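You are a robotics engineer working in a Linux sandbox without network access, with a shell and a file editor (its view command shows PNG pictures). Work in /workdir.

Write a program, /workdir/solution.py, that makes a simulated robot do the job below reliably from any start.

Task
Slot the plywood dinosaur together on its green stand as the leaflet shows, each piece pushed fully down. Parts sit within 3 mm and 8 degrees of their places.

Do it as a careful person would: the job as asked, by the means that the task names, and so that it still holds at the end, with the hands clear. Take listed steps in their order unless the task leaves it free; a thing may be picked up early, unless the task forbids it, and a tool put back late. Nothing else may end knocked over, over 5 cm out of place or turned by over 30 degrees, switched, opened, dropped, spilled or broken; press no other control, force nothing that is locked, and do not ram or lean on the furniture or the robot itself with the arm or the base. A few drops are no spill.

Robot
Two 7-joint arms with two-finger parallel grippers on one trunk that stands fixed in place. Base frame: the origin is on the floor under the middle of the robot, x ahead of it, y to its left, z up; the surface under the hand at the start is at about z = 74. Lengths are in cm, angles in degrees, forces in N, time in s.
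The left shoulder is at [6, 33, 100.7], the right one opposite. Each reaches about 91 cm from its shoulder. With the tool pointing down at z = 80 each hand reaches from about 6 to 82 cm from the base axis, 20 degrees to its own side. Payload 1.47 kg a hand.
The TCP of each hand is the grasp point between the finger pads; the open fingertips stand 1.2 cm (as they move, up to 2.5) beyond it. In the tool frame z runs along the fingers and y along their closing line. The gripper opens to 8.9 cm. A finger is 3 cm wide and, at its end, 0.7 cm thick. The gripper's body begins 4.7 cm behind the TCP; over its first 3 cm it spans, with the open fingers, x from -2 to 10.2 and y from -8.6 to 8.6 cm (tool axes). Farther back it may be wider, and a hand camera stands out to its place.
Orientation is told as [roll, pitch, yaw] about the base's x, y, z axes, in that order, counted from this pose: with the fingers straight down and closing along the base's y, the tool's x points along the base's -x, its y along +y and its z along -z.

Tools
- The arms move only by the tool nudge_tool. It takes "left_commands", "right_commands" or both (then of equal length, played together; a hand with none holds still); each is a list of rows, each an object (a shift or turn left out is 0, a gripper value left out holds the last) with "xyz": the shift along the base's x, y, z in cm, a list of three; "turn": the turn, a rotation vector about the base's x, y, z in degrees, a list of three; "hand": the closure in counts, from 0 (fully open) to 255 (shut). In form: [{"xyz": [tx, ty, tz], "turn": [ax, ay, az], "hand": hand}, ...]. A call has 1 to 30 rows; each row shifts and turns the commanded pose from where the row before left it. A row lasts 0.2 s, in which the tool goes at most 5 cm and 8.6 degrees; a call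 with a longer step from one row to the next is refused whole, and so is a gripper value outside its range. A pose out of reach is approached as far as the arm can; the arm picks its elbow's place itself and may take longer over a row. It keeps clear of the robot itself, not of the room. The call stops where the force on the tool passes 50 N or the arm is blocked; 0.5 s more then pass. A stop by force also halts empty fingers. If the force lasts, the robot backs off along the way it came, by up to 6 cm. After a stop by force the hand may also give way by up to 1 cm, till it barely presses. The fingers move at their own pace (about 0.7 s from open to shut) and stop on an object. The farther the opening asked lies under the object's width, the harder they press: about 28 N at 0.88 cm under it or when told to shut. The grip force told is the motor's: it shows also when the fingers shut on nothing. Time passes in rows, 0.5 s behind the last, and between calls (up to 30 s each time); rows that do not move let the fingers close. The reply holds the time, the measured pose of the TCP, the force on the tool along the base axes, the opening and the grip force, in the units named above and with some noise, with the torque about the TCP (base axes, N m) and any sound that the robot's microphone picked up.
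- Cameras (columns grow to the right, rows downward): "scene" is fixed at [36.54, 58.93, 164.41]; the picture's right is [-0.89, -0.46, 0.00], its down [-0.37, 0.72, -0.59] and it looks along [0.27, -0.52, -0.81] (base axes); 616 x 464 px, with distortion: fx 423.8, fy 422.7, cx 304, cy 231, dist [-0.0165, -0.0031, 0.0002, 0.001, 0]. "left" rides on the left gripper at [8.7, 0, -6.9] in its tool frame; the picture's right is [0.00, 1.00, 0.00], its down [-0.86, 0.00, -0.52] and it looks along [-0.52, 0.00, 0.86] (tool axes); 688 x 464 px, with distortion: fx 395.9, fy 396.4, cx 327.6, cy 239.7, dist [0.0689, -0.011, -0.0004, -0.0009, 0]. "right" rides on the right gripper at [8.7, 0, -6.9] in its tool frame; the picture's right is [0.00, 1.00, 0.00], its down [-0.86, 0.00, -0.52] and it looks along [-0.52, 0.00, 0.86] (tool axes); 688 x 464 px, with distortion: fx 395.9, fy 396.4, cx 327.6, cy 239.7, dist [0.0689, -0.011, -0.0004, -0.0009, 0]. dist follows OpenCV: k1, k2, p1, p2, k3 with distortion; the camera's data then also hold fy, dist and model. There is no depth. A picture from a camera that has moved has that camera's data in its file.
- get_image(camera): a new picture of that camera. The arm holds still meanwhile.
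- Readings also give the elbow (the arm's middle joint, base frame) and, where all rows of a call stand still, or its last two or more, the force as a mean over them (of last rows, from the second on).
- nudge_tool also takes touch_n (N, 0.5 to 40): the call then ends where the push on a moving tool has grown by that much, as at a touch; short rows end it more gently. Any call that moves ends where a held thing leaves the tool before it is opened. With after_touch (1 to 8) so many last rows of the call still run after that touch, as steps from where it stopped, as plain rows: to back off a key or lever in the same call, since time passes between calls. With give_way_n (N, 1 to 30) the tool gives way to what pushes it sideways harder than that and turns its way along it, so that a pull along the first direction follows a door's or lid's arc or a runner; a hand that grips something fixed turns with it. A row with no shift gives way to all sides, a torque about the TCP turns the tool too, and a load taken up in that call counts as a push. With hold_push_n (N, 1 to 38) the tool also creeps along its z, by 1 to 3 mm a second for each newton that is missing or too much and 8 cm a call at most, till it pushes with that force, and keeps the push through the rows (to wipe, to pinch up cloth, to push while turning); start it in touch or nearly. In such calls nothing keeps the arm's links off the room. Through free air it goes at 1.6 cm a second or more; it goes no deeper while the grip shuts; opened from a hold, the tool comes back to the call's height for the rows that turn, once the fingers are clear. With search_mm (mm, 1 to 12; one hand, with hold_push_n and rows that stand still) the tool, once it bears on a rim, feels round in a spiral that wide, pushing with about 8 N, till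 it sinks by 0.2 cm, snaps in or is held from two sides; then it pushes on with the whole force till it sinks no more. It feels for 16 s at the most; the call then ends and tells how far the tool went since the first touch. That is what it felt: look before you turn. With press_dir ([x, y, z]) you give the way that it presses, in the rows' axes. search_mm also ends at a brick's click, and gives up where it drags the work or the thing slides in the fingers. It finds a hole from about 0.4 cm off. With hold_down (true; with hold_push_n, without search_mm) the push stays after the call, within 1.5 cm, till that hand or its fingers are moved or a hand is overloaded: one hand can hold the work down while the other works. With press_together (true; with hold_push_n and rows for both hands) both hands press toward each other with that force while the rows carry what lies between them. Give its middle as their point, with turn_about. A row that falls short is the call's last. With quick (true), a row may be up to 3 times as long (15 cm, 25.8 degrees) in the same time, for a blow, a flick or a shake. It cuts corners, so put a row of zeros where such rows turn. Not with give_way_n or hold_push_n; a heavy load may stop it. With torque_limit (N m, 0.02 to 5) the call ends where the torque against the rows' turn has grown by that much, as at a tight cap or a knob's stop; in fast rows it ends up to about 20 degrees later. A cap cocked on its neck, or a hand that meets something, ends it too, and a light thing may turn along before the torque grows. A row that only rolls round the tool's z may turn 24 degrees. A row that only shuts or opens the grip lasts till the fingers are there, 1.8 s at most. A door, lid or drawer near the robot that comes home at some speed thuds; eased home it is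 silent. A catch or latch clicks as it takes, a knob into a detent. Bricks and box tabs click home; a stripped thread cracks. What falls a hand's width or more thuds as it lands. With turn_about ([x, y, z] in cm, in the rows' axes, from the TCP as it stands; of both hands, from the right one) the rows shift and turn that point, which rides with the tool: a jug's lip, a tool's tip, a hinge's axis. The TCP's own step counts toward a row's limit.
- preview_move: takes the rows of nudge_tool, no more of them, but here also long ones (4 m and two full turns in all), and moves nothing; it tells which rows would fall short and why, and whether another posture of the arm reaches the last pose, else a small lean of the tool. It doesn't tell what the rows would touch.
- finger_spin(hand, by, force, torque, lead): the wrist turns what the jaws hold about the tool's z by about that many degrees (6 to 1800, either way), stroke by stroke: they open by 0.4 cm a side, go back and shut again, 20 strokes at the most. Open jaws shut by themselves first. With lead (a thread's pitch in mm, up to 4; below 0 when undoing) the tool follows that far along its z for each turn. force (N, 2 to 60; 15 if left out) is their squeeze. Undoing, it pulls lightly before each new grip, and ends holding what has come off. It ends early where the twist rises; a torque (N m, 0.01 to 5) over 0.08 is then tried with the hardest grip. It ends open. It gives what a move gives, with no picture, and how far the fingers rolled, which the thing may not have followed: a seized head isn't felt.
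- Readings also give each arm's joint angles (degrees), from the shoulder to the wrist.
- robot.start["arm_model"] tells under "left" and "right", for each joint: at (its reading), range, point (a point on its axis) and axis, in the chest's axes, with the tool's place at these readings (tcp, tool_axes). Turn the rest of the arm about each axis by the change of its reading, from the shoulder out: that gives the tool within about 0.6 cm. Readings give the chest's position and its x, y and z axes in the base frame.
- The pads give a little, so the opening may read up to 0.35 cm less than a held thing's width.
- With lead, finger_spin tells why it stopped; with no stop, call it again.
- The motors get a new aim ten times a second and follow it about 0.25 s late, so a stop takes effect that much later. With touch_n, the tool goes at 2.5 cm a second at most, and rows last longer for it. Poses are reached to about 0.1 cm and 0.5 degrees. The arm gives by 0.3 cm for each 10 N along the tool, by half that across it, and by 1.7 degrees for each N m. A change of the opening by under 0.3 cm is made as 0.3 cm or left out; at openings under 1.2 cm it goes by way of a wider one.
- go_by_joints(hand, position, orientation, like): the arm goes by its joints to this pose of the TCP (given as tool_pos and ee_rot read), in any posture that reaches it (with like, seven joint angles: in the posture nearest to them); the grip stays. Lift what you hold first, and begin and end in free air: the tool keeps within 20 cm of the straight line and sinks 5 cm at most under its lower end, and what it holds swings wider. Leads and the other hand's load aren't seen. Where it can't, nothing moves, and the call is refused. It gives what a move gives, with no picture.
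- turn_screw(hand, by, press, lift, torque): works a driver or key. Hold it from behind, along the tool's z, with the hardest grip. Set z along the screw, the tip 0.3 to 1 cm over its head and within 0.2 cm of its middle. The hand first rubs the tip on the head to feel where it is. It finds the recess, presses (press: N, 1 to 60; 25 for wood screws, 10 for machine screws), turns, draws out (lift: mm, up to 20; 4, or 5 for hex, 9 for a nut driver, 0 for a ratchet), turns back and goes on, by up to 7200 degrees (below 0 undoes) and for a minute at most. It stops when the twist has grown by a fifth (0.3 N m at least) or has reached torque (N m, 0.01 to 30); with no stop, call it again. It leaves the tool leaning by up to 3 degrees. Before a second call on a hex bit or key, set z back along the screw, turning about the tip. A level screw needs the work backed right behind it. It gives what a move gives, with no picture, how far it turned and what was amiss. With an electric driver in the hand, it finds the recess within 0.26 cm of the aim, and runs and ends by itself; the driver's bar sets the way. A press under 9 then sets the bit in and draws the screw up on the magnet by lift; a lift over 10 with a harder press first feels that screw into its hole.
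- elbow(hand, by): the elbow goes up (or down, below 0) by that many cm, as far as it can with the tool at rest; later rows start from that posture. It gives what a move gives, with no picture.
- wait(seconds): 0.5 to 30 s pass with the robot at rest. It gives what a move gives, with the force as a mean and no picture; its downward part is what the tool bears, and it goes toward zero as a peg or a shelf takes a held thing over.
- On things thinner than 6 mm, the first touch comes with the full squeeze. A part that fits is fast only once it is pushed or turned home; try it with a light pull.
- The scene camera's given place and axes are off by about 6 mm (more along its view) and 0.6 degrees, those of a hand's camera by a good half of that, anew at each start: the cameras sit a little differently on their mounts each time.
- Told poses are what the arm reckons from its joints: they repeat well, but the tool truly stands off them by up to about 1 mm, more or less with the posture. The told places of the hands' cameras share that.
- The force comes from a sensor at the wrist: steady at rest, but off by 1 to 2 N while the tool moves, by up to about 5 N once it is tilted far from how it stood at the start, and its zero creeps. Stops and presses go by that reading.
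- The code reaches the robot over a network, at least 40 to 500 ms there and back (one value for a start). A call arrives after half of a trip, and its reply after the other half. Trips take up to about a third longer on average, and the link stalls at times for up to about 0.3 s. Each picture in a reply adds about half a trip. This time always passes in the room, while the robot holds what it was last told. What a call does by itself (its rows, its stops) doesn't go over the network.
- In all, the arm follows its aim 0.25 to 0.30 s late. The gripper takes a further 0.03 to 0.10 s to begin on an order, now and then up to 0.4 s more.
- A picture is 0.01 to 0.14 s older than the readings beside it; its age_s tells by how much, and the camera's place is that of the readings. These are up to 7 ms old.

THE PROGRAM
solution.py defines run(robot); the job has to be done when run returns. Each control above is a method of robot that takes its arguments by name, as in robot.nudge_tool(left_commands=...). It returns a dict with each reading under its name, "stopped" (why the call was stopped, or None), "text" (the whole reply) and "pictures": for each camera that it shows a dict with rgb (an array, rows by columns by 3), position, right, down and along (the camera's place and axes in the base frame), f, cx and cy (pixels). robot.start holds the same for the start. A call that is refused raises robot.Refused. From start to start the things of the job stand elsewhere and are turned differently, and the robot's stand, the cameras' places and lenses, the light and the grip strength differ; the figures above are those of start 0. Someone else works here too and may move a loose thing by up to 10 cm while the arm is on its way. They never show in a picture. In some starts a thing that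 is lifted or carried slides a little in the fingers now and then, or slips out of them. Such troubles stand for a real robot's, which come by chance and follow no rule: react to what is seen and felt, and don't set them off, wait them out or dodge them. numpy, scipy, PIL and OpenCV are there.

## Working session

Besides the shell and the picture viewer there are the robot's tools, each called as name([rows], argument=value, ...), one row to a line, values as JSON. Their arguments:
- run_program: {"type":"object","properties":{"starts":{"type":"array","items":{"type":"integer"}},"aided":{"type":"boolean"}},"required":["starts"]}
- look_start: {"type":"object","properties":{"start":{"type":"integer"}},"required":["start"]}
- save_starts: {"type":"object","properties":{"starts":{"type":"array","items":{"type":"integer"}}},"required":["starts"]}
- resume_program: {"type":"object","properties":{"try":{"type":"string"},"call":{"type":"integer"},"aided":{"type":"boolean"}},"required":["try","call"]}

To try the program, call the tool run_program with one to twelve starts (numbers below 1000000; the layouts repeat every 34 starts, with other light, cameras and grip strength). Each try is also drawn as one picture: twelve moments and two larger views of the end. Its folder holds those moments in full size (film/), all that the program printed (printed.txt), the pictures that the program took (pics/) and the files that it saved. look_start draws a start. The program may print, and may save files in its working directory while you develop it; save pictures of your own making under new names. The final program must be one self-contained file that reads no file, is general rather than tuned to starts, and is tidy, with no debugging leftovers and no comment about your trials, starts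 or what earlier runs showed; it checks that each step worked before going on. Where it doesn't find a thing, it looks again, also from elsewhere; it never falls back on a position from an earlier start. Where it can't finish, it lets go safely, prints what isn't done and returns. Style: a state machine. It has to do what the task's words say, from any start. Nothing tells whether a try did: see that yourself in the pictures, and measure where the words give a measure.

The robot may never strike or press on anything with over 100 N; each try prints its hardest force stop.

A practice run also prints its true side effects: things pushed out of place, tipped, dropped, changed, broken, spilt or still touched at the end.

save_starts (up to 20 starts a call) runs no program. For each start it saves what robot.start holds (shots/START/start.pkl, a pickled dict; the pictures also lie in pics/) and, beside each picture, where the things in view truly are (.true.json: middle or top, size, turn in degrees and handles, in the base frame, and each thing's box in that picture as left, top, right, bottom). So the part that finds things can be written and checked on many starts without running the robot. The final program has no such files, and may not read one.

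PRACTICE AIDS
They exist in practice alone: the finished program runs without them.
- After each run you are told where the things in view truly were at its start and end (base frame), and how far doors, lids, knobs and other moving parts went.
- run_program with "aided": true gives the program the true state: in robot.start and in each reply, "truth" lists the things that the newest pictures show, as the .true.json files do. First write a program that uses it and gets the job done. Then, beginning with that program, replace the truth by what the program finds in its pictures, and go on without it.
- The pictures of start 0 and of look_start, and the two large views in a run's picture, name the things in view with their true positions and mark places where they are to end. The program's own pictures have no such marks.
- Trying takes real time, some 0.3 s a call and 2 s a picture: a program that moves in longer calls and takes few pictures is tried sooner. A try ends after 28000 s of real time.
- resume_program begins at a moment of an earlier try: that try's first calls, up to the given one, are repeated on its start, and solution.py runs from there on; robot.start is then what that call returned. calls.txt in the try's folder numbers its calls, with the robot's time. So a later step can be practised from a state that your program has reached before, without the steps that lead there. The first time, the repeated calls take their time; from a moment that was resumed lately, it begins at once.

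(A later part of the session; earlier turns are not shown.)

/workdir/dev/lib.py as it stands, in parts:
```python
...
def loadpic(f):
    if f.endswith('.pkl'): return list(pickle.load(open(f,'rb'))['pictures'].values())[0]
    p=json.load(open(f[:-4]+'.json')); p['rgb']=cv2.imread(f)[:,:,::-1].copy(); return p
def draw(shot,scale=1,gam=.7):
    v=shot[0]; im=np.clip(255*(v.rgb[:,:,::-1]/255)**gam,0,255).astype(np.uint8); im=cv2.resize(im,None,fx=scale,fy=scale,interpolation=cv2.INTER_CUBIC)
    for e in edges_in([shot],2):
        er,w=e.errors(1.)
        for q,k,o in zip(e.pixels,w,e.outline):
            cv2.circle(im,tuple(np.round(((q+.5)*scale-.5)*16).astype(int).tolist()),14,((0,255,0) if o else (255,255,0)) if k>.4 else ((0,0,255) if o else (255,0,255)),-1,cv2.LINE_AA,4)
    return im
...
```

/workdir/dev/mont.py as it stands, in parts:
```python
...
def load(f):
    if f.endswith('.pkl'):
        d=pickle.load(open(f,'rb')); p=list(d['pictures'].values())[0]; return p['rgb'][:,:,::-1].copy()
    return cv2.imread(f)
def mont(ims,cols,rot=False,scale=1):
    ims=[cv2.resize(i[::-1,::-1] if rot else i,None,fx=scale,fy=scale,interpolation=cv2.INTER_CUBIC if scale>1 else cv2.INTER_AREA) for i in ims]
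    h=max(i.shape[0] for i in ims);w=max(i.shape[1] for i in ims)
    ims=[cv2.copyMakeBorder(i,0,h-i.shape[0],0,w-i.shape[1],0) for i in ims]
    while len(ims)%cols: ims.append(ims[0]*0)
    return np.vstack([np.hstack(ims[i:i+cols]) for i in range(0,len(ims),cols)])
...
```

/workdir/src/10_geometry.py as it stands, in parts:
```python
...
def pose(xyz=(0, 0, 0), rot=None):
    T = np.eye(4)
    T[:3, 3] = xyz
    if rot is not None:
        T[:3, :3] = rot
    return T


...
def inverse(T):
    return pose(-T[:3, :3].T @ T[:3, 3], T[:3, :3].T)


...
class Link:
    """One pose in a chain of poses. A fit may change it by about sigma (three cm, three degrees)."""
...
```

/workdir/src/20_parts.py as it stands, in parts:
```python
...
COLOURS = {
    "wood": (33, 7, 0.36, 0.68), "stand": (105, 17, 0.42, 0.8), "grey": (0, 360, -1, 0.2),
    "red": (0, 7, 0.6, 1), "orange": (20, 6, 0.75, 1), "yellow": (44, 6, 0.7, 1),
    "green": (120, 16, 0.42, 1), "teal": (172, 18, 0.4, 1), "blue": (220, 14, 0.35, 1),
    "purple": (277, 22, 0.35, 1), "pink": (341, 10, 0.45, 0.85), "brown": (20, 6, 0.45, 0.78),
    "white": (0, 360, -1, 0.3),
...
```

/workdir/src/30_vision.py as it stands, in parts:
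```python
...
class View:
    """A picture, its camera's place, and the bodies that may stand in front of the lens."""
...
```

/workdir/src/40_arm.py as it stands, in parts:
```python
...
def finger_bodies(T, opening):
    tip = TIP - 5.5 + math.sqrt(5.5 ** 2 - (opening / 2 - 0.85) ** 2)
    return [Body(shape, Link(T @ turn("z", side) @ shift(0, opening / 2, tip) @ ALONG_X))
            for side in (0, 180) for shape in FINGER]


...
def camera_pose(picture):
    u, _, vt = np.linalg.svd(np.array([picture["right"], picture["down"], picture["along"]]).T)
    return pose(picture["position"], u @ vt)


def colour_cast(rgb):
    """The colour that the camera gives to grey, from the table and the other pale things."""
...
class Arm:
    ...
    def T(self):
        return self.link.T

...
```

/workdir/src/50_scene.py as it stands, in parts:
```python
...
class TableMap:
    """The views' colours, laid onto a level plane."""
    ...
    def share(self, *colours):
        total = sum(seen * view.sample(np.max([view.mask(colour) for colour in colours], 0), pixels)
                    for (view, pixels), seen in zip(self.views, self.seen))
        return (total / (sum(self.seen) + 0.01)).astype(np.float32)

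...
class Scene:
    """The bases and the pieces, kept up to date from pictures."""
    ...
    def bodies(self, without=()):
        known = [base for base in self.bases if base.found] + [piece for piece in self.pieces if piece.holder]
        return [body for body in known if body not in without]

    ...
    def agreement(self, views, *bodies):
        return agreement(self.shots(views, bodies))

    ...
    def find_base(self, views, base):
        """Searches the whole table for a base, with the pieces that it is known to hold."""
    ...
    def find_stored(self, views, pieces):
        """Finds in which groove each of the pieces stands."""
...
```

```bash
cd /workdir && cat dev/ex5.py dev/lib.py dev/reach.py dev/layouts.py dev/mont.py && cat runs/009_start12/log.txt runs/009_start22/log.txt; ls runs/009_start12 runs/009_start12/pics; cat runs/009_start12/calls.txt
```

```text
import pickle
def run(robot):
    arms=[Arm(robot,'left'),Arm(robot,'right')]
    L,R=arms
    def go(a,T): 
        a.move(*a.way_to(T,20))
        print(a.side,[round(x,1) for x in a.stretch(T)],[round(x,2) for x in gap(a.T,T)],a.joints[6],a.elbow[2],a.stopped,file=log)
    log=open('log.txt','w')
    for a in arms: a.rise(112-a.T[2,3])
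    go(R,R.sighting(np.array([60,-20,76]),48,180,25)); R.look()
    go(L,L.sighting(np.array([60,20,76]),48,180,25)); L.look()
    go(L,L.sighting(np.array([60,52,76]),48,180,25)); L.look()
    r=robot.preview_move(left_commands=[{'xyz':[10,0,-10]},{'xyz':[30,0,0]}]); print({k:v for k,v in r.items() if k!='truth'},file=log)
    r=robot.preview_move(left_commands=[{'xyz':[1,0,-10]}]); print({k:v for k,v in r.items() if k!='truth'},file=log)
    log.close()
import sys,glob,os,json,pickle
sys.path.insert(0,'/workdir/dev')
for _f in sorted(glob.glob('/workdir/src/*.py')): exec(compile(open(_f).read(),_f,'exec'))
from mont import mont
np.set_printoptions(precision=3,suppress=True,linewidth=170)
def loadpic(f):
    if f.endswith('.pkl'): return list(pickle.load(open(f,'rb'))['pictures'].values())[0]
    p=json.load(open(f[:-4]+'.json')); p['rgb']=cv2.imread(f)[:,:,::-1].copy(); return p
def draw(shot,scale=1,gam=.7):
    v=shot[0]; im=np.clip(255*(v.rgb[:,:,::-1]/255)**gam,0,255).astype(np.uint8); im=cv2.resize(im,None,fx=scale,fy=scale,interpolation=cv2.INTER_CUBIC)
    for e in edges_in([shot],2):
        er,w=e.errors(1.)
        for q,k,o in zip(e.pixels,w,e.outline):
            cv2.circle(im,tuple(np.round(((q+.5)*scale-.5)*16).astype(int).tolist()),14,((0,255,0) if o else (255,255,0)) if k>.4 else ((0,0,255) if o else (255,0,255)),-1,cv2.LINE_AA,4)
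    return im
def show(T):
    return f"{T[:3,3].round(2)} {Rotation.from_matrix(T[:3,:3]).as_euler('xyz',degrees=True).round(2)}"
def chg(l): 
    c=l.change*l.sigma; return np.r_[c[:3],np.degrees(c[3:])]
from lib import *
from layouts import things
P=make_pieces(); W={(9.4,14.7):'front legs',(11.6,14.8):'hind legs',(8.0,9.6):'red rib',(10.0,10.9):'orange rib',(11.4,11.8):'yellow rib',(10.8,11.3):'green rib',(9.4,10.4):'teal rib',(7.0,8.7):'blue rib',(5.6,7.7):'purple rib',(4.4,6.6):'pink rib',(9.8,8.5):'frill',(4.6,8.1):'horns',(.6,8.1):'backbone'}
def stretch(T,sh):
    d=apply(inverse(T),sh)-(0,0,-24.7); return np.hypot(np.hypot(d[0],d[1])-7.6,d[2]), bearing(-d)
for p in P: print(p.name,(p.goal[2,3]+p.shape.high[1]+74).round(2),end='; ')
print()
for s in range(34):
    T=things(s); st=[t for t in T if 'stand' in t['name']][0]; S=shift(*st['centre'][:2],74)@turn('z',st['yaw'])
    src={}
    for t in T:
        n=W.get(tuple(t['size'][1:]))
        if n: src[n]=shift(*t['centre'][:2],74.8)@turn('z',t['yaw'])@(CROSSWISE if n!='backbone' else shift(.7)@UPRIGHT)
    out=[]
    for p in P:
        if p.name not in src: continue
        best=None
        for tilt in range(0,70,5):
            for h,sh in(('L',(6,33,100.7)),('R',(6,-33,100.7))):
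                for f in (np.eye(4),FLIP):
                    for g in p.turns:
                        G=f@shift(0,p.shape.high[1]-p.bite)@turn('z',tilt)@UPRIGHT@shift(z=-2.5)
                        r=[stretch(X,sh) for X in(src[p.name]@G,shift(z=10)@src[p.name]@G,S@p.goal@g@G,shift(z=max(p.stroke+1.5,20.5-p.goal[2,3] if p.stroke>4 else 0))@S@p.goal@g@G)]
                        if max(x[0] for x in r)<63.3 and max(abs(x[1]) for x in r)<150: best=best or f'{h}{tilt}'
        out.append(f'{p.name[:3]}:{best}')
    bb=P[2]; pts=apply(S@bb.goal,bb.shape.points)
    cl={p.name[:3]:round(float(min(p.shape.distance(apply(inverse(shift(z=z)@src[p.name]),pts)).min() for z in (0,2,4))),1) for p in P[3:] if p.name in src}
    print(s,' '.join(out),{k:v for k,v in cl.items() if v<3})
import json,pickle,sys
import numpy as np
def things(s):
    out={}
    for c in ['scene','left','right']:
        for t in json.load(open(f'shots/{s}/pics/000_{c}.true.json'))['things']:
            out[(t['name'],tuple(t['centre']))]=t
    return list(out.values())
if __name__=='__main__':
  for s in range(34):
    T=things(s)
    d=pickle.load(open(f'shots/{s}/start.pkl','rb'))
    print(s,'L',d['left_tool_pos'],'R',d['right_tool_pos'],'cam',d['pictures']['scene']['position'],d['chest position'], d['pictures']['left']['rgb'].shape, d['pictures']['left']['f'],d['pictures']['scene']['rgb'].shape, d['pictures']['scene']['f'])
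    for t in T:
        if t['name'] in('dinosaur stand','dinosaur backbone','slotted parts block') or t['name'] not in ('dinosaur rib','front legs piece','hind legs piece','neck frill','horns piece','grooved batten'):
            print('    ',t['name'],t['centre'],t['size'],t['yaw'])
    P=[t for t in T if t['size'][0]<1]
    P.sort(key=lambda t:t['centre'][1])
    print('    ',' '.join(f"{t['name'].replace('dinosaur ','')[:3]}{t['size'][1]}x{t['size'][2]}" for t in P))
import sys,pickle,cv2,numpy as np
def load(f):
    if f.endswith('.pkl'):
        d=pickle.load(open(f,'rb')); p=list(d['pictures'].values())[0]; return p['rgb'][:,:,::-1].copy()
    return cv2.imread(f)
def mont(ims,cols,rot=False,scale=1):
    ims=[cv2.resize(i[::-1,::-1] if rot else i,None,fx=scale,fy=scale,interpolation=cv2.INTER_CUBIC if scale>1 else cv2.INTER_AREA) for i in ims]
    h=max(i.shape[0] for i in ims);w=max(i.shape[1] for i in ims)
    ims=[cv2.copyMakeBorder(i,0,h-i.shape[0],0,w-i.shape[1],0) for i in ims]
    while len(ims)%cols: ims.append(ims[0]*0)
    return np.vstack([np.hstack(ims[i:i+cols]) for i in range(0,len(ims),cols)])
if __name__=='__main__':
    out,cols,rot,scale=sys.argv[1],int(sys.argv[2]),int(sys.argv[3]),float(sys.argv[4])
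    cv2.imwrite(out,mont([load(f) for f in sys.argv[5:]],cols,rot,scale))
right [50.3, 13.4] [np.float64(0.19), 0.3] 20.0 130.28 None
left [50.4, -13.4] [np.float64(0.03), 0.24] 18.5 130.2 None
left [52.0, 19.2] [np.float64(0.11), 0.18] -26.6 129.88 None
{'stopped': None, 'text': 'left hand would fall short: row 2 (row 2: the arm is stretched; short by 18.5 cm and 0.0 degrees; no clear posture reaches the last pose from here)', 'left hand would fall short': 'row 2 (row 2: the arm is stretched; short by 18.5 cm and 0.0 degrees; no clear posture reaches the last pose from here)', 'pictures': {}}
{'stopped': None, 'text': 'every row is in reach', 'every row is in reach': '', 'pictures': {}}
right [50.4, 13.4] [np.float64(0.25), 0.38] 21.0 130.21 None
left [50.4, -13.5] [np.float64(0.12), 0.2] 19.0 130.2 None
left [52.0, 19.2] [np.float64(0.08), 0.17] -26.9 129.9 None
{'stopped': None, 'text': 'left hand would fall short: row 2 (row 2: the arm is stretched; short by 18.6 cm and 0.0 degrees; no clear posture reaches the last pose from here)', 'left hand would fall short': 'row 2 (row 2: the arm is stretched; short by 18.6 cm and 0.0 degrees; no clear posture reaches the last pose from here)', 'pictures': {}}
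{'stopped': None, 'text': 'every row is in reach', 'every row is in reach': '', 'pictures': {}}
runs/009_start12:
calls.txt
film
film.png
log.txt
pics
printed.txt
solution.py

runs/009_start12/pics:
000_left.json
000_left.png
000_right.json
000_right.png
000_scene.json
000_scene.png
005_right.json
005_right.png
008_left.json
008_left.png
010_left.json
010_left.png
1 1.5 s nudge_tool
2 2.6 s nudge_tool
3 8.1 s nudge_tool
4 8.5 s get_image
5 14.1 s nudge_tool
6 14.4 s get_image
7 17.0 s nudge_tool
8 17.4 s get_image
9 17.8 s preview_move
10 18.1 s preview_move
```

```bash
cd /workdir && python3 dev/mont.py view/a.png 3 0 0.8 runs/009_start12/pics/*.png; cat shots/12/pics/*scene.true.json | head -c 2500
```

```text
{"time_s": 0.0, "things": [{"name": "dinosaur stand", "centre": [72.2, 14.5, 75.3], "size": [32.0, 15.0, 2.6], "yaw": -98.0, "tilt": 0, "foot_top_z": [74.0, 76.6], "box": [226, 200, 335, 307]}, {"name": "dinosaur backbone", "centre": [51.8, 17.0, 78.8], "size": [41.5, 0.6, 8.1], "yaw": -98.0, "tilt": 0, "foot_top_z": [74.8, 82.8], "box": [379, 220, 390, 230]}, {"name": "front legs piece", "centre": [70.1, 46.2, 82.1], "size": [0.6, 9.4, 14.7], "yaw": -82.0, "tilt": 0, "foot_top_z": [74.8, 89.5], "box": [214, 318, 264, 364]}, {"name": "hind legs piece", "centre": [67.5, -16.5, 82.2], "size": [0.6, 11.6, 14.8], "yaw": -104.0, "tilt": 0, "foot_top_z": [74.8, 89.6], "box": [318, 135, 354, 184]}, {"name": "dinosaur rib", "centre": [71.1, 39.2, 79.6], "size": [0.6, 8.0, 9.6], "yaw": -82.0, "tilt": 0, "foot_top_z": [74.8, 84.4], "box": [231, 304, 269, 333]}, {"name": "dinosaur rib", "centre": [69.7, 49.6, 80.3], "size": [0.6, 10.0, 10.9], "yaw": -82.0, "tilt": 0, "foot_top_z": [74.8, 85.7], "box": [209, 348, 261, 381]}, {"name": "dinosaur rib", "centre": [65.8, -23.3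, 80.7], "size": [0.6, 11.4, 11.8], "yaw": -104.0, "tilt": 0, "foot_top_z": [74.8, 86.6], "box": [330, 135, 364, 171]}, {"name": "dinosaur rib", "centre": [69.1, -9.7, 80.5], "size": [0.6, 10.8, 11.3], "yaw": -104.0, "tilt": 0, "foot_top_z": [74.8, 86.1], "box": [306, 160, 341, 196]}, {"name": "dinosaur rib", "centre": [70.6, 42.7, 80.0], "size": [0.6, 9.4, 10.4], "yaw": -82.0, "tilt": 0, "foot_top_z": [74.8, 85.2], "box": [228, 317, 268, 349]}, {"name": "dinosaur rib", "centre": [65.0, -26.7, 79.1], "size": [0.6, 7.0, 8.7], "yaw": -104.0, "tilt": 0, "foot_top_z": [74.8, 83.5]}, {"name": "dinosaur rib", "centre": [68.7, 56.6, 78.6], "size": [0.6, 5.6, 7.7], "yaw": -82.0, "tilt": 0, "foot_top_z": [74.8, 82.5], "box": [209, 393, 241, 415]}, {"name": "dinosaur rib", "centre": [68.3, -13.1, 78.1], "size": [0.6, 4.4, 6.6], "yaw": -104.0, "tilt": 0, "foot_top_z": [74.8, 81.4]}, {"name": "neck frill", "centre": [66.6, -19.9, 79.0], "size": [0.6, 9.8, 8.5], "yaw": -104.0, "tilt": 0, "foot_top_z": [74.8, 83.3], "box": [326, 153, 356, 173]}, {"name": "horns piece", "centre": [69.1, 53.1, 78.8], "size": [0.6, 4.6, 8.1], "yaw": -82.0, "tilt": 1, "foot_top_z": [74.7, 82.9], "box": [216, 373, 242, 396]}, {"name": "slotted parts block", "centre": [69.9, 47.9, 75.1], "size": [21.5, 13.0, 2.2], "yaw": -82.0, "tilt": 0, "foot_top_z": [74.0, 76.2], "box": [188, 317, 283, 433]}]}
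```

View /workdir/view/a.png

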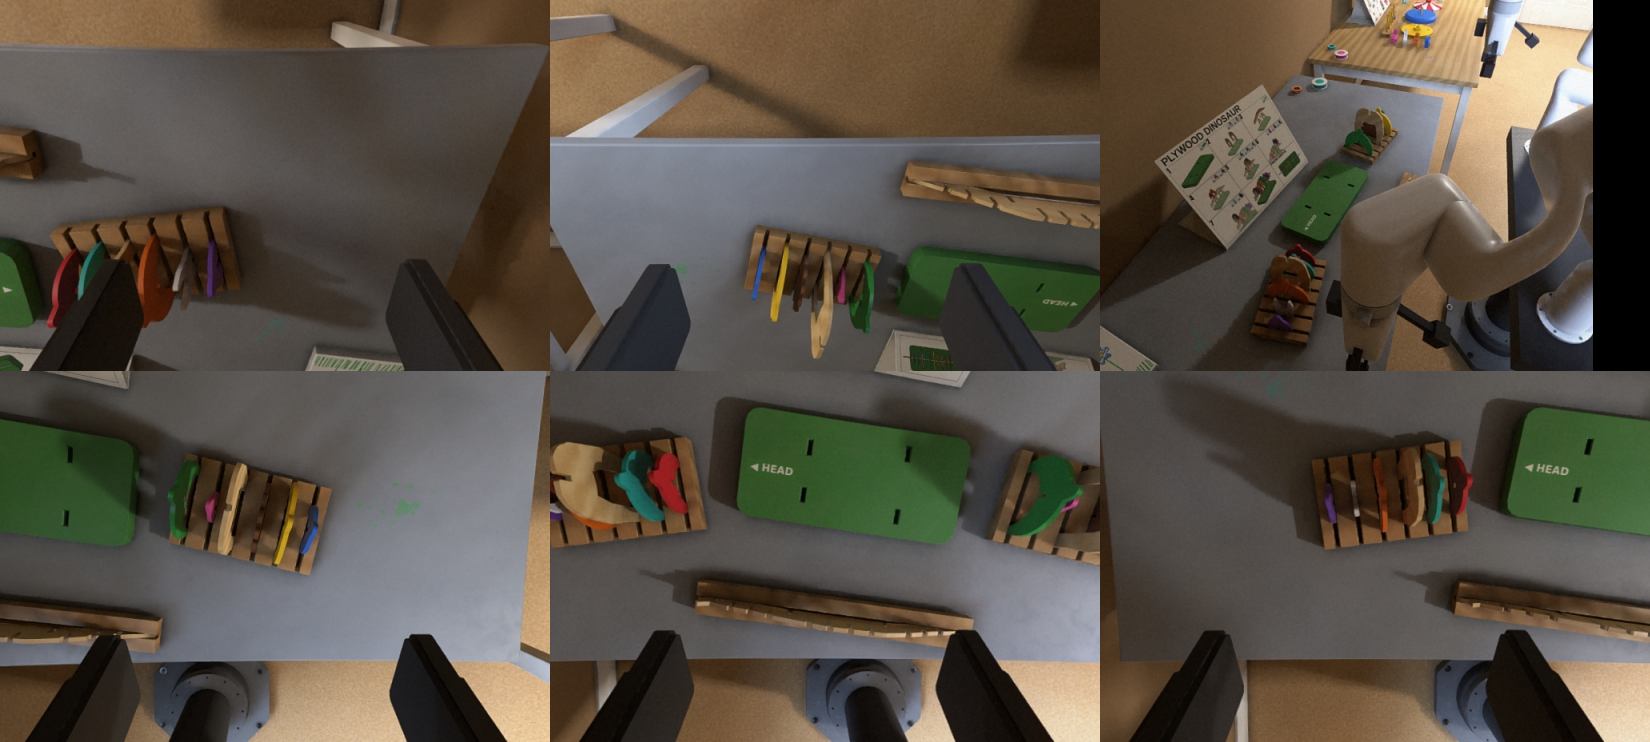

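```bash
cd /workdir && cat > dev/t_find.py <<'E'
from lib import *
import time
d=sys.argv[1]
fs=sorted(f for f in glob.glob(d+'/pics/*.png') if '000_' not in f)
white={c:colour_cast(loadpic(f'{d}/pics/000_{c}.png')['rgb']) for c in('left','right')}
me={c:Link(np.eye(4),(0.25,)*6) for c in white}
views=[]
MOUNT=pose((8.7,0,-6.9),np.array([[0,1,0],[-.857,0,-.515],[-.515,0,.857]]).T)
for f in fs:
    c=f.split('_')[-1][:-4]; p=loadpic(f); C=camera_pose(p)
    views.append(View(p,(Link(C,(0.04,)*6),me[c]),white[c],finger_bodies(C@inverse(MOUNT),8.9)))
S=Scene()
for b in S.bases:
    t=time.time(); ok=S.find_base(views,b); print(b.name,ok,np.round(b.place,2),S.agreement(views,b),time.time()-t)
t=time.time(); o=S.find_stored(views,S.pieces); print(time.time()-t)
for p in S.pieces:
    print(p.name,p.holder and S.bases.index(p.holder),sorted([(round(x[0],2),S.bases.index(x[2]),x[3]) for x in o if x[1] is p])[::-1][:3])
cv2.imwrite('view/a.png',mont([draw((v,S.bodies(),[]),1.2) for v in views],2))
E
python3 dev/t_find.py runs/009_start22; python3 dev/t_find.py runs/009_start12
```

```text
stand True [ 70.13  15.35 132.07] 0.775 0.8018496036529541
batten False [0. 0. 0.] 0.0 0.5177145004272461
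block True [63.7  46.4  75.46] 0.7483443708609272 0.7970571517944336
block True [ 72.44 -15.28 -98.87] 0.5196998123827392 0.4667930603027344
2.1839511394500732
front legs 2 [(np.float64(0.84), 2, 2), (np.float64(0.57), 3, 5), (np.float64(0.48), 3, 2)]
hind legs 3 [(np.float64(0.69), 3, 5), (np.float64(0.57), 2, 5), (np.float64(0.55), 3, 2)]
backbone None []
orange rib 2 [(np.float64(0.53), 2, 3), (np.float64(0.27), 2, 4), (np.float64(0.21), 2, 5)]
red rib 2 [(np.float64(0.75), 2, 0), (np.float64(0.13), 3, 1), (np.float64(0.01), 2, 5)]
teal rib 2 [(np.float64(0.71), 2, 1), (np.float64(0.0), 3, 5), (np.float64(0.0), 3, 4)]
green rib 3 [(np.float64(0.49), 3, 0), (np.float64(0.11), 3, 1), (np.float64(0.04), 2, 1)]
yellow rib 3 [(np.float64(0.88), 3, 4), (np.float64(0.04), 3, 0), (np.float64(0.02), 3, 5)]
pink rib 3 [(np.float64(0.37), 3, 1), (np.float64(0.04), 3, 2), (np.float64(0.04), 2, 1)]
purple rib 2 [(np.float64(0.6), 2, 5), (np.float64(0.0), 3, 5), (np.float64(0.0), 3, 4)]
blue rib 3 [(np.float64(0.72), 3, 5), (np.float64(0.0), 3, 4), (np.float64(0.0), 3, 3)]
horns 2 [(np.float64(0.65), 2, 4), (np.float64(0.37), 2, 5), (np.float64(0.11), 3, 5)]
frill 3 [(np.float64(0.51), 3, 3), (np.float64(0.29), 3, 5), (np.float64(0.29), 2, 3)]
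stand True [ 72.15  14.57 -98.7 ] 0.9262981574539364 0.7310004234313965
batten True [51.68 16.87 81.99] 0.7696428571428572 0.7122852802276611
block True [ 67.02 -18.23  76.34] 0.7971311475409836 0.7369875907897949
block False [0. 0. 0.] 0.0 0.5141894817352295
1.047302484512329
front legs 2 [(np.float64(0.6), 2, 2), (np.float64(0.5), 2, 3), (np.float64(0.35), 2, 0)]
hind legs 2 [(np.float64(0.87), 2, 3), (np.float64(0.58), 2, 2), (np.float64(0.51), 2, 0)]
backbone 1 [(np.float64(0.64), 1, 0), (np.float64(0.6), 1, 0)]
orange rib None [(np.float64(0.52), 2, 2), (np.float64(0.22), 2, 1), (np.float64(0.18), 2, 3)]
red rib None [(np.float64(0.12), 2, 4), (np.float64(0.0), 2, 5), (np.float64(0.0), 2, 3)]
teal rib None [(np.float64(0.01), 2, 5), (np.float64(0.0), 2, 4), (np.float64(0.0), 2, 3)]
green rib 2 [(np.float64(0.9), 2, 5), (np.float64(0.04), 2, 4), (np.float64(0.0), 2, 3)]
yellow rib 2 [(np.float64(0.92), 2, 1), (np.float64(0.0), 2, 5), (np.float64(0.0), 2, 4)]
pink rib None [(np.float64(0.33), 2, 4), (np.float64(0.05), 2, 3), (np.float64(0.0), 2, 5)]
purple rib None [(np.float64(0.0), 2, 5), (np.float64(0.0), 2, 4), (np.float64(0.0), 2, 3)]
blue rib 2 [(np.float64(0.54), 2, 0), (np.float64(0.0), 2, 5), (np.float64(0.0), 2, 4)]
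horns None [(np.float64(0.38), 2, 0), (np.float64(0.07), 2, 3), (np.float64(0.05), 2, 4)]
frill 2 [(np.float64(0.78), 2, 2), (np.float64(0.25), 2, 3), (np.float64(0.2), 2, 0)]
```

```bash
cd /workdir && cat >> dev/t_find.py <<'E'
tm=TableMap(views,76.2)
ims=[cv2.cvtColor((255*tm.share(*c)).astype(np.uint8).T[::-1,::-1],cv2.COLOR_GRAY2BGR) for c in (['wood'],set(COLOURS) - {"grey", "white", "stand", "green"})]
cv2.imwrite('view/a.png',mont([draw((v,S.bodies(),[]),1) for v in views]+[cv2.resize(i,None,fx=2,fy=2) for i in ims],2))
E
python3 dev/t_find.py runs/009_start12 >/dev/null; cp view/a.png view/b.png;  python3 dev/t_find.py runs/009_start22 > /dev/null
```

```text
(no output)
```

View /workdir/view/a.png

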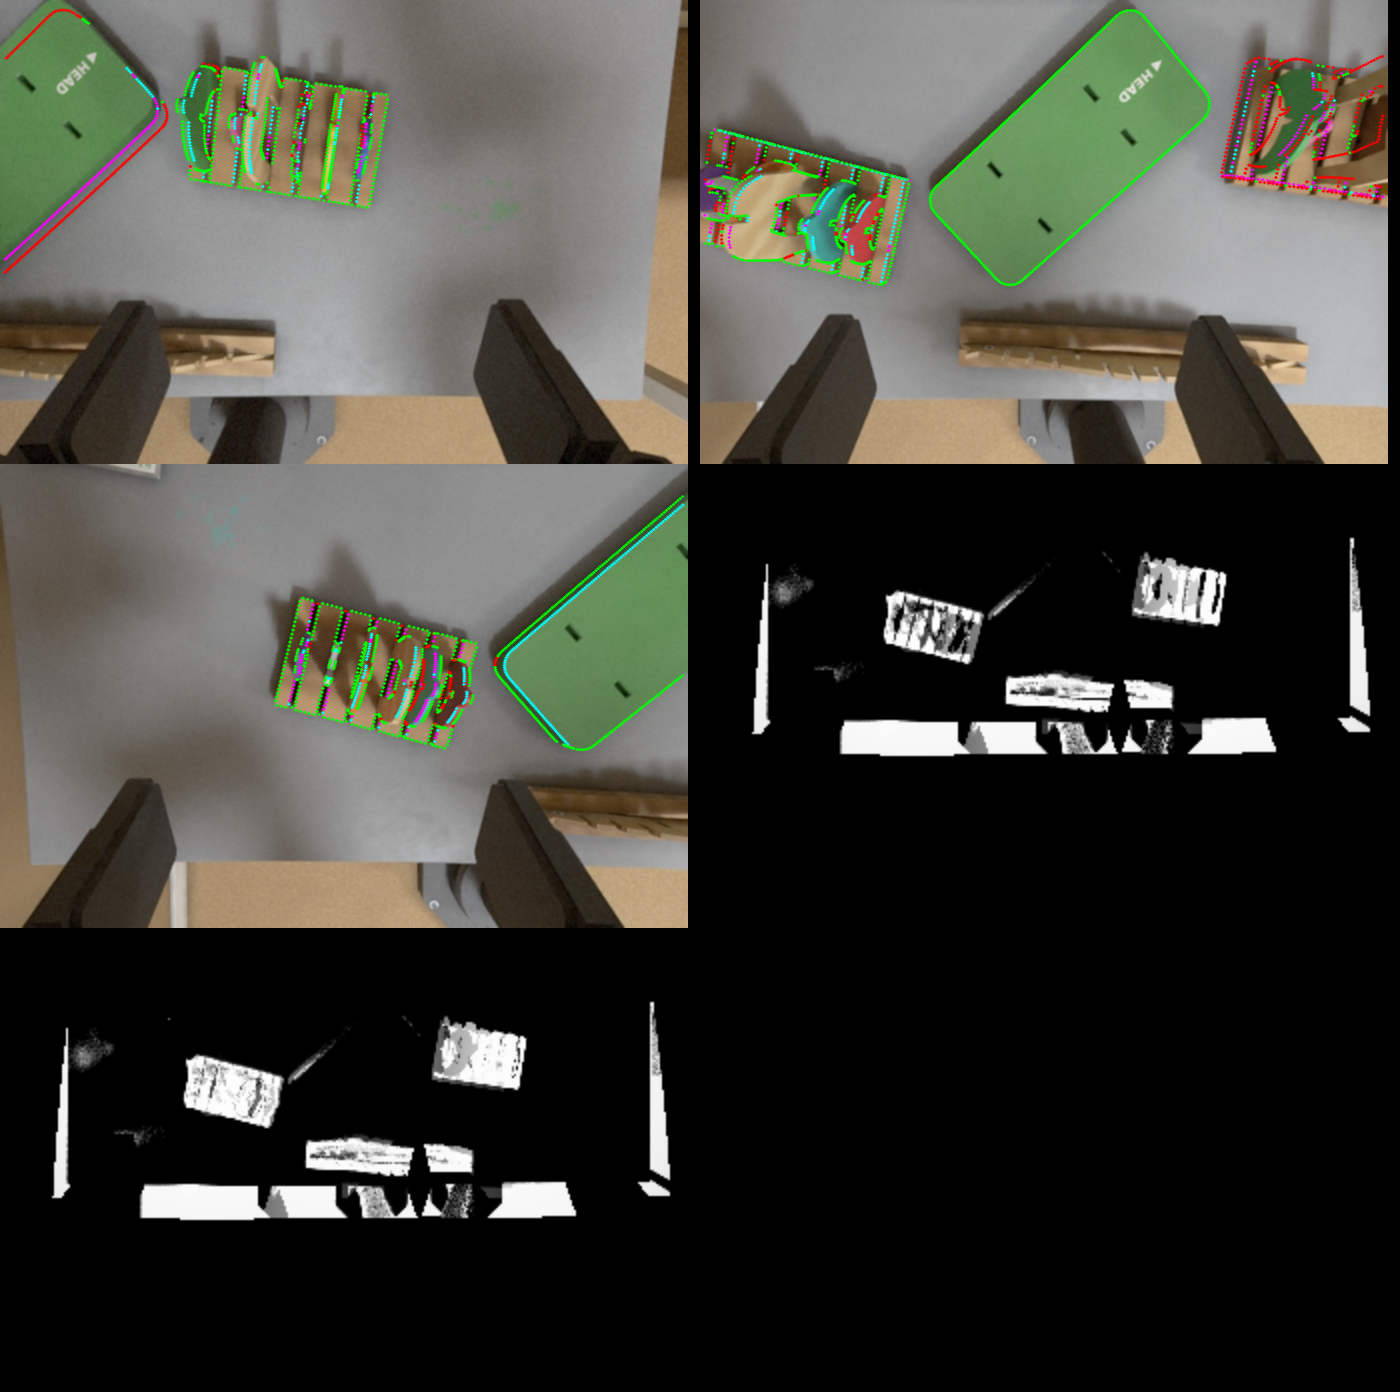

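View /workdir/view/b.png

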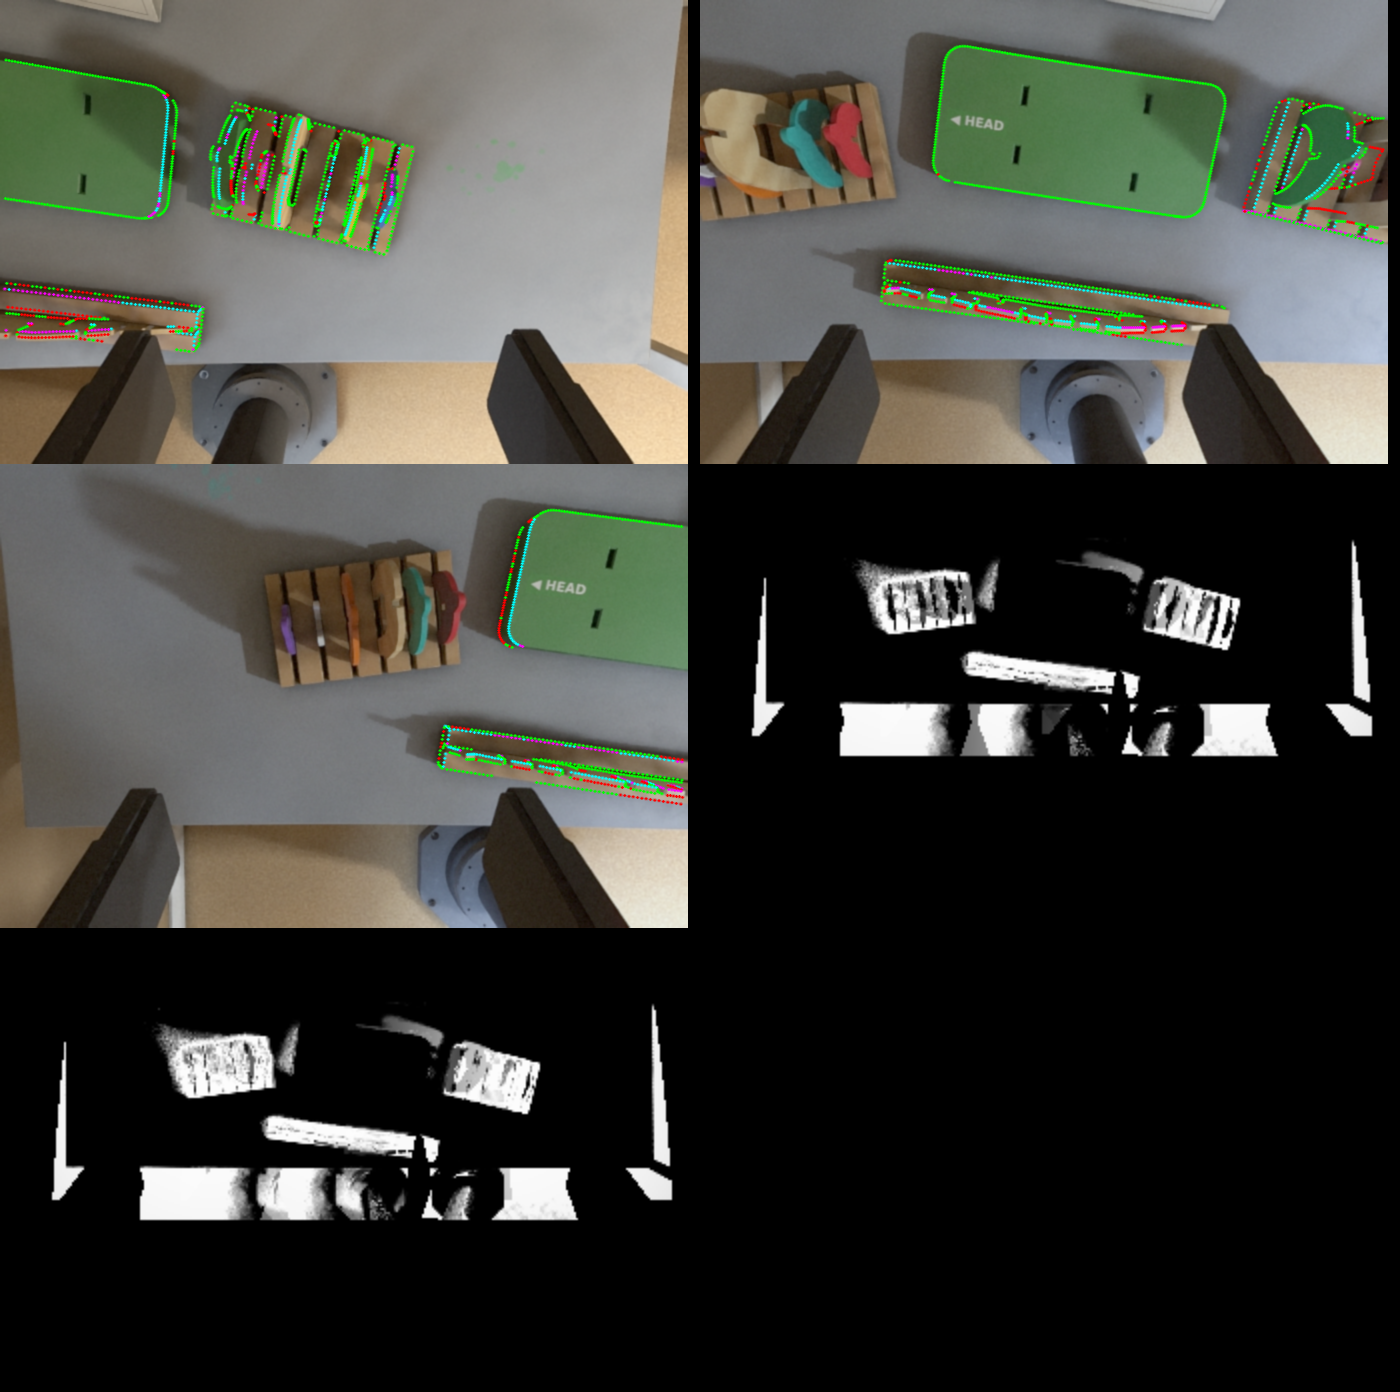

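```bash
cd /workdir && python3 -c "
import pickle
d=pickle.load(open('shots/0/start.pkl','rb'))
for s in('left','right'):
    for k,v in d['arm_model'][s].items(): print(s,k,v)
print(list(d))
for s in range(0,34,2):
    d=pickle.load(open(f'shots/{s}/start.pkl','rb')); print(s,d['left_tool_pos'],d['right_tool_pos'],d['chest position'])
"; grep -n "face" -B3 -A3 dev/ex3.py dev/ex4.py | head -50
```

```text
left at [33.24, -11.0, 5.51, 112.43, 0.98, 78.59, -141.62]
left range [[-175.0, 175.0], [-116.0, 118.0], [-175.0, 175.0], [-3.0, 181.0], [-175.0, 175.0], [-95.0, 178.0], [-175.0, 175.0]]
left point [[6.0, 33.0, 0.0], [6.0, 33.0, 0.0], [1.32, 36.06, 28.76], [5.34, 32.83, 29.76], [32.75, 10.89, 30.54], [32.75, 10.89, 30.54], [38.7, 6.18, 20.83]]
left axis [[0.0, 0.0, -1.0], [0.5482, 0.8364, 0.0], [0.1596, -0.1046, -0.9816], [0.6245, 0.7808, 0.0183], [-0.7676, 0.6093, 0.1989], [0.6219, 0.7831, 0.0016], [-0.0002, -0.0019, 1.0]]
left slides [False, False, False, False, False, False, False]
left tcp [38.7, 6.21, 5.85]
left tool_axes [[-1.0, 0.0013, -0.0002], [0.0013, 1.0, 0.0019], [0.0002, 0.0019, -1.0]]
right at [75.96, -40.25, -41.63, 120.02, -25.45, 92.07, -139.18]
right range [[-175.0, 175.0], [-116.0, 118.0], [-175.0, 175.0], [-3.0, 181.0], [-175.0, 175.0], [-95.0, 178.0], [-175.0, 175.0]]
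right point [[6.0, -33.0, 0.0], [6.0, -33.0, 0.0], [1.41, -51.37, 22.36], [5.52, -49.31, 24.9], [33.4, -29.62, 33.14], [33.4, -29.62, 33.14], [39.16, -24.65, 23.44]]
right axis [[0.0, 0.0, 1.0], [-0.9701, 0.2426, 0.0], [-0.1568, -0.6268, 0.7633], [-0.6021, 0.6733, 0.4292], [0.7563, 0.6532, 0.0363], [-0.6536, 0.7568, -0.0002], [0.0003, 0.0, -1.0]]
right slides [False, False, False, False, False, False, False]
right tcp [39.16, -24.65, 8.46]
right tool_axes [[-1.0, 0.0002, -0.0003], [0.0002, 1.0, 0.0], [0.0003, 0.0, -1.0]]
['stopped', 'text', 'time_s', 'left_tool_pos', 'left_ee_rot', 'left_wrist_force', 'left_wrist_torque', 'left_grip_width', 'left_finger_force', 'left_joint angles', 'left_elbow', 'right_tool_pos', 'right_ee_rot', 'right_wrist_force', 'right_wrist_torque', 'right_grip_width', 'right_finger_force', 'right_joint angles', 'right_elbow', 'chest position', 'chest axes', 'pictures', 'arm_model']
0 [38.7, 6.19, 106.55] [39.16, -24.67, 109.17] [-0.02, 0.02, 100.7]
2 [38.6, 6.48, 107.8] [45.98, -31.28, 102.44] [0.0, 0.0, 100.69]
4 [39.16, 24.71, 110.31] [43.49, -15.89, 100.3] [0.03, 0.0, 100.69]
6 [38.4, 7.59, 109.79] [44.15, -23.81, 106.84] [-0.01, -0.0, 100.7]
8 [41.17, 21.1, 103.97] [45.49, -22.56, 99.64] [-0.0, -0.01, 100.68]
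10 [42.79, 17.62, 106.88] [42.86, -17.44, 100.31] [-0.01, 0.0, 100.71]
12 [48.32, 62.57, 101.15] [34.97, -17.64, 109.9] [-0.0, 0.0, 100.7]
14 [43.38, 16.07, 103.63] [40.18, -22.99, 108.15] [0.0, -0.02, 100.7]
16 [38.21, 26.11, 109.44] [43.13, -16.57, 104.06] [0.02, 0.01, 100.7]
18 [44.92, 11.02, 103.87] [41.55, -20.53, 102.72] [-0.0, 0.03, 100.7]
20 [41.47, 20.47, 101.73] [41.48, -20.53, 107.42] [0.0, 0.0, 100.69]
22 [43.8, 14.89, 102.48] [46.98, -25.41, 102.22] [-0.01, -0.0, 100.7]
24 [45.59, 7.95, 102.91] [40.45, -29.07, 105.15] [-0.0, 0.01, 100.7]
26 [44.69, 12.03, 102.67] [43.0, -17.09, 102.1] [-0.01, -0.0, 100.68]
28 [41.43, 20.68, 102.57] [42.86, -17.38, 101.48] [0.0, -0.02, 100.69]
30 [37.74, 10.45, 108.81] [40.94, -21.57, 105.33] [-0.01, 0.03, 100.69]
32 [42.78, 17.6, 101.15] [36.06, -15.34, 108.53] [0.01, 0.01, 100.7]
dev/ex3.py-33-        for i,dx in enumerate([0] if name!='spine' else [-14,-7,0,7,14]):
dev/ex3.py-34-            lookat(h,o,mid+[dx,0,0],17,Rv)
dev/ex3.py-35-            if 'out of reach' in h.last['text']: print([l for l in h.last['text'].split('\n') if 'out of' in l])
dev/ex3.py:36:            snap(h,o,name+f'_face{i}')
dev/ex3.py-37-        if name=='spine':
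dev/ex3.py-38-            lookat(h,o,mid,30,Rx(28*sg)@rpy(0,31,270)); snap(h,o,'spine_all')
dev/ex3.py-39-        h.go(o,[42,-25*sg,115],rpy(0,0,180))
```

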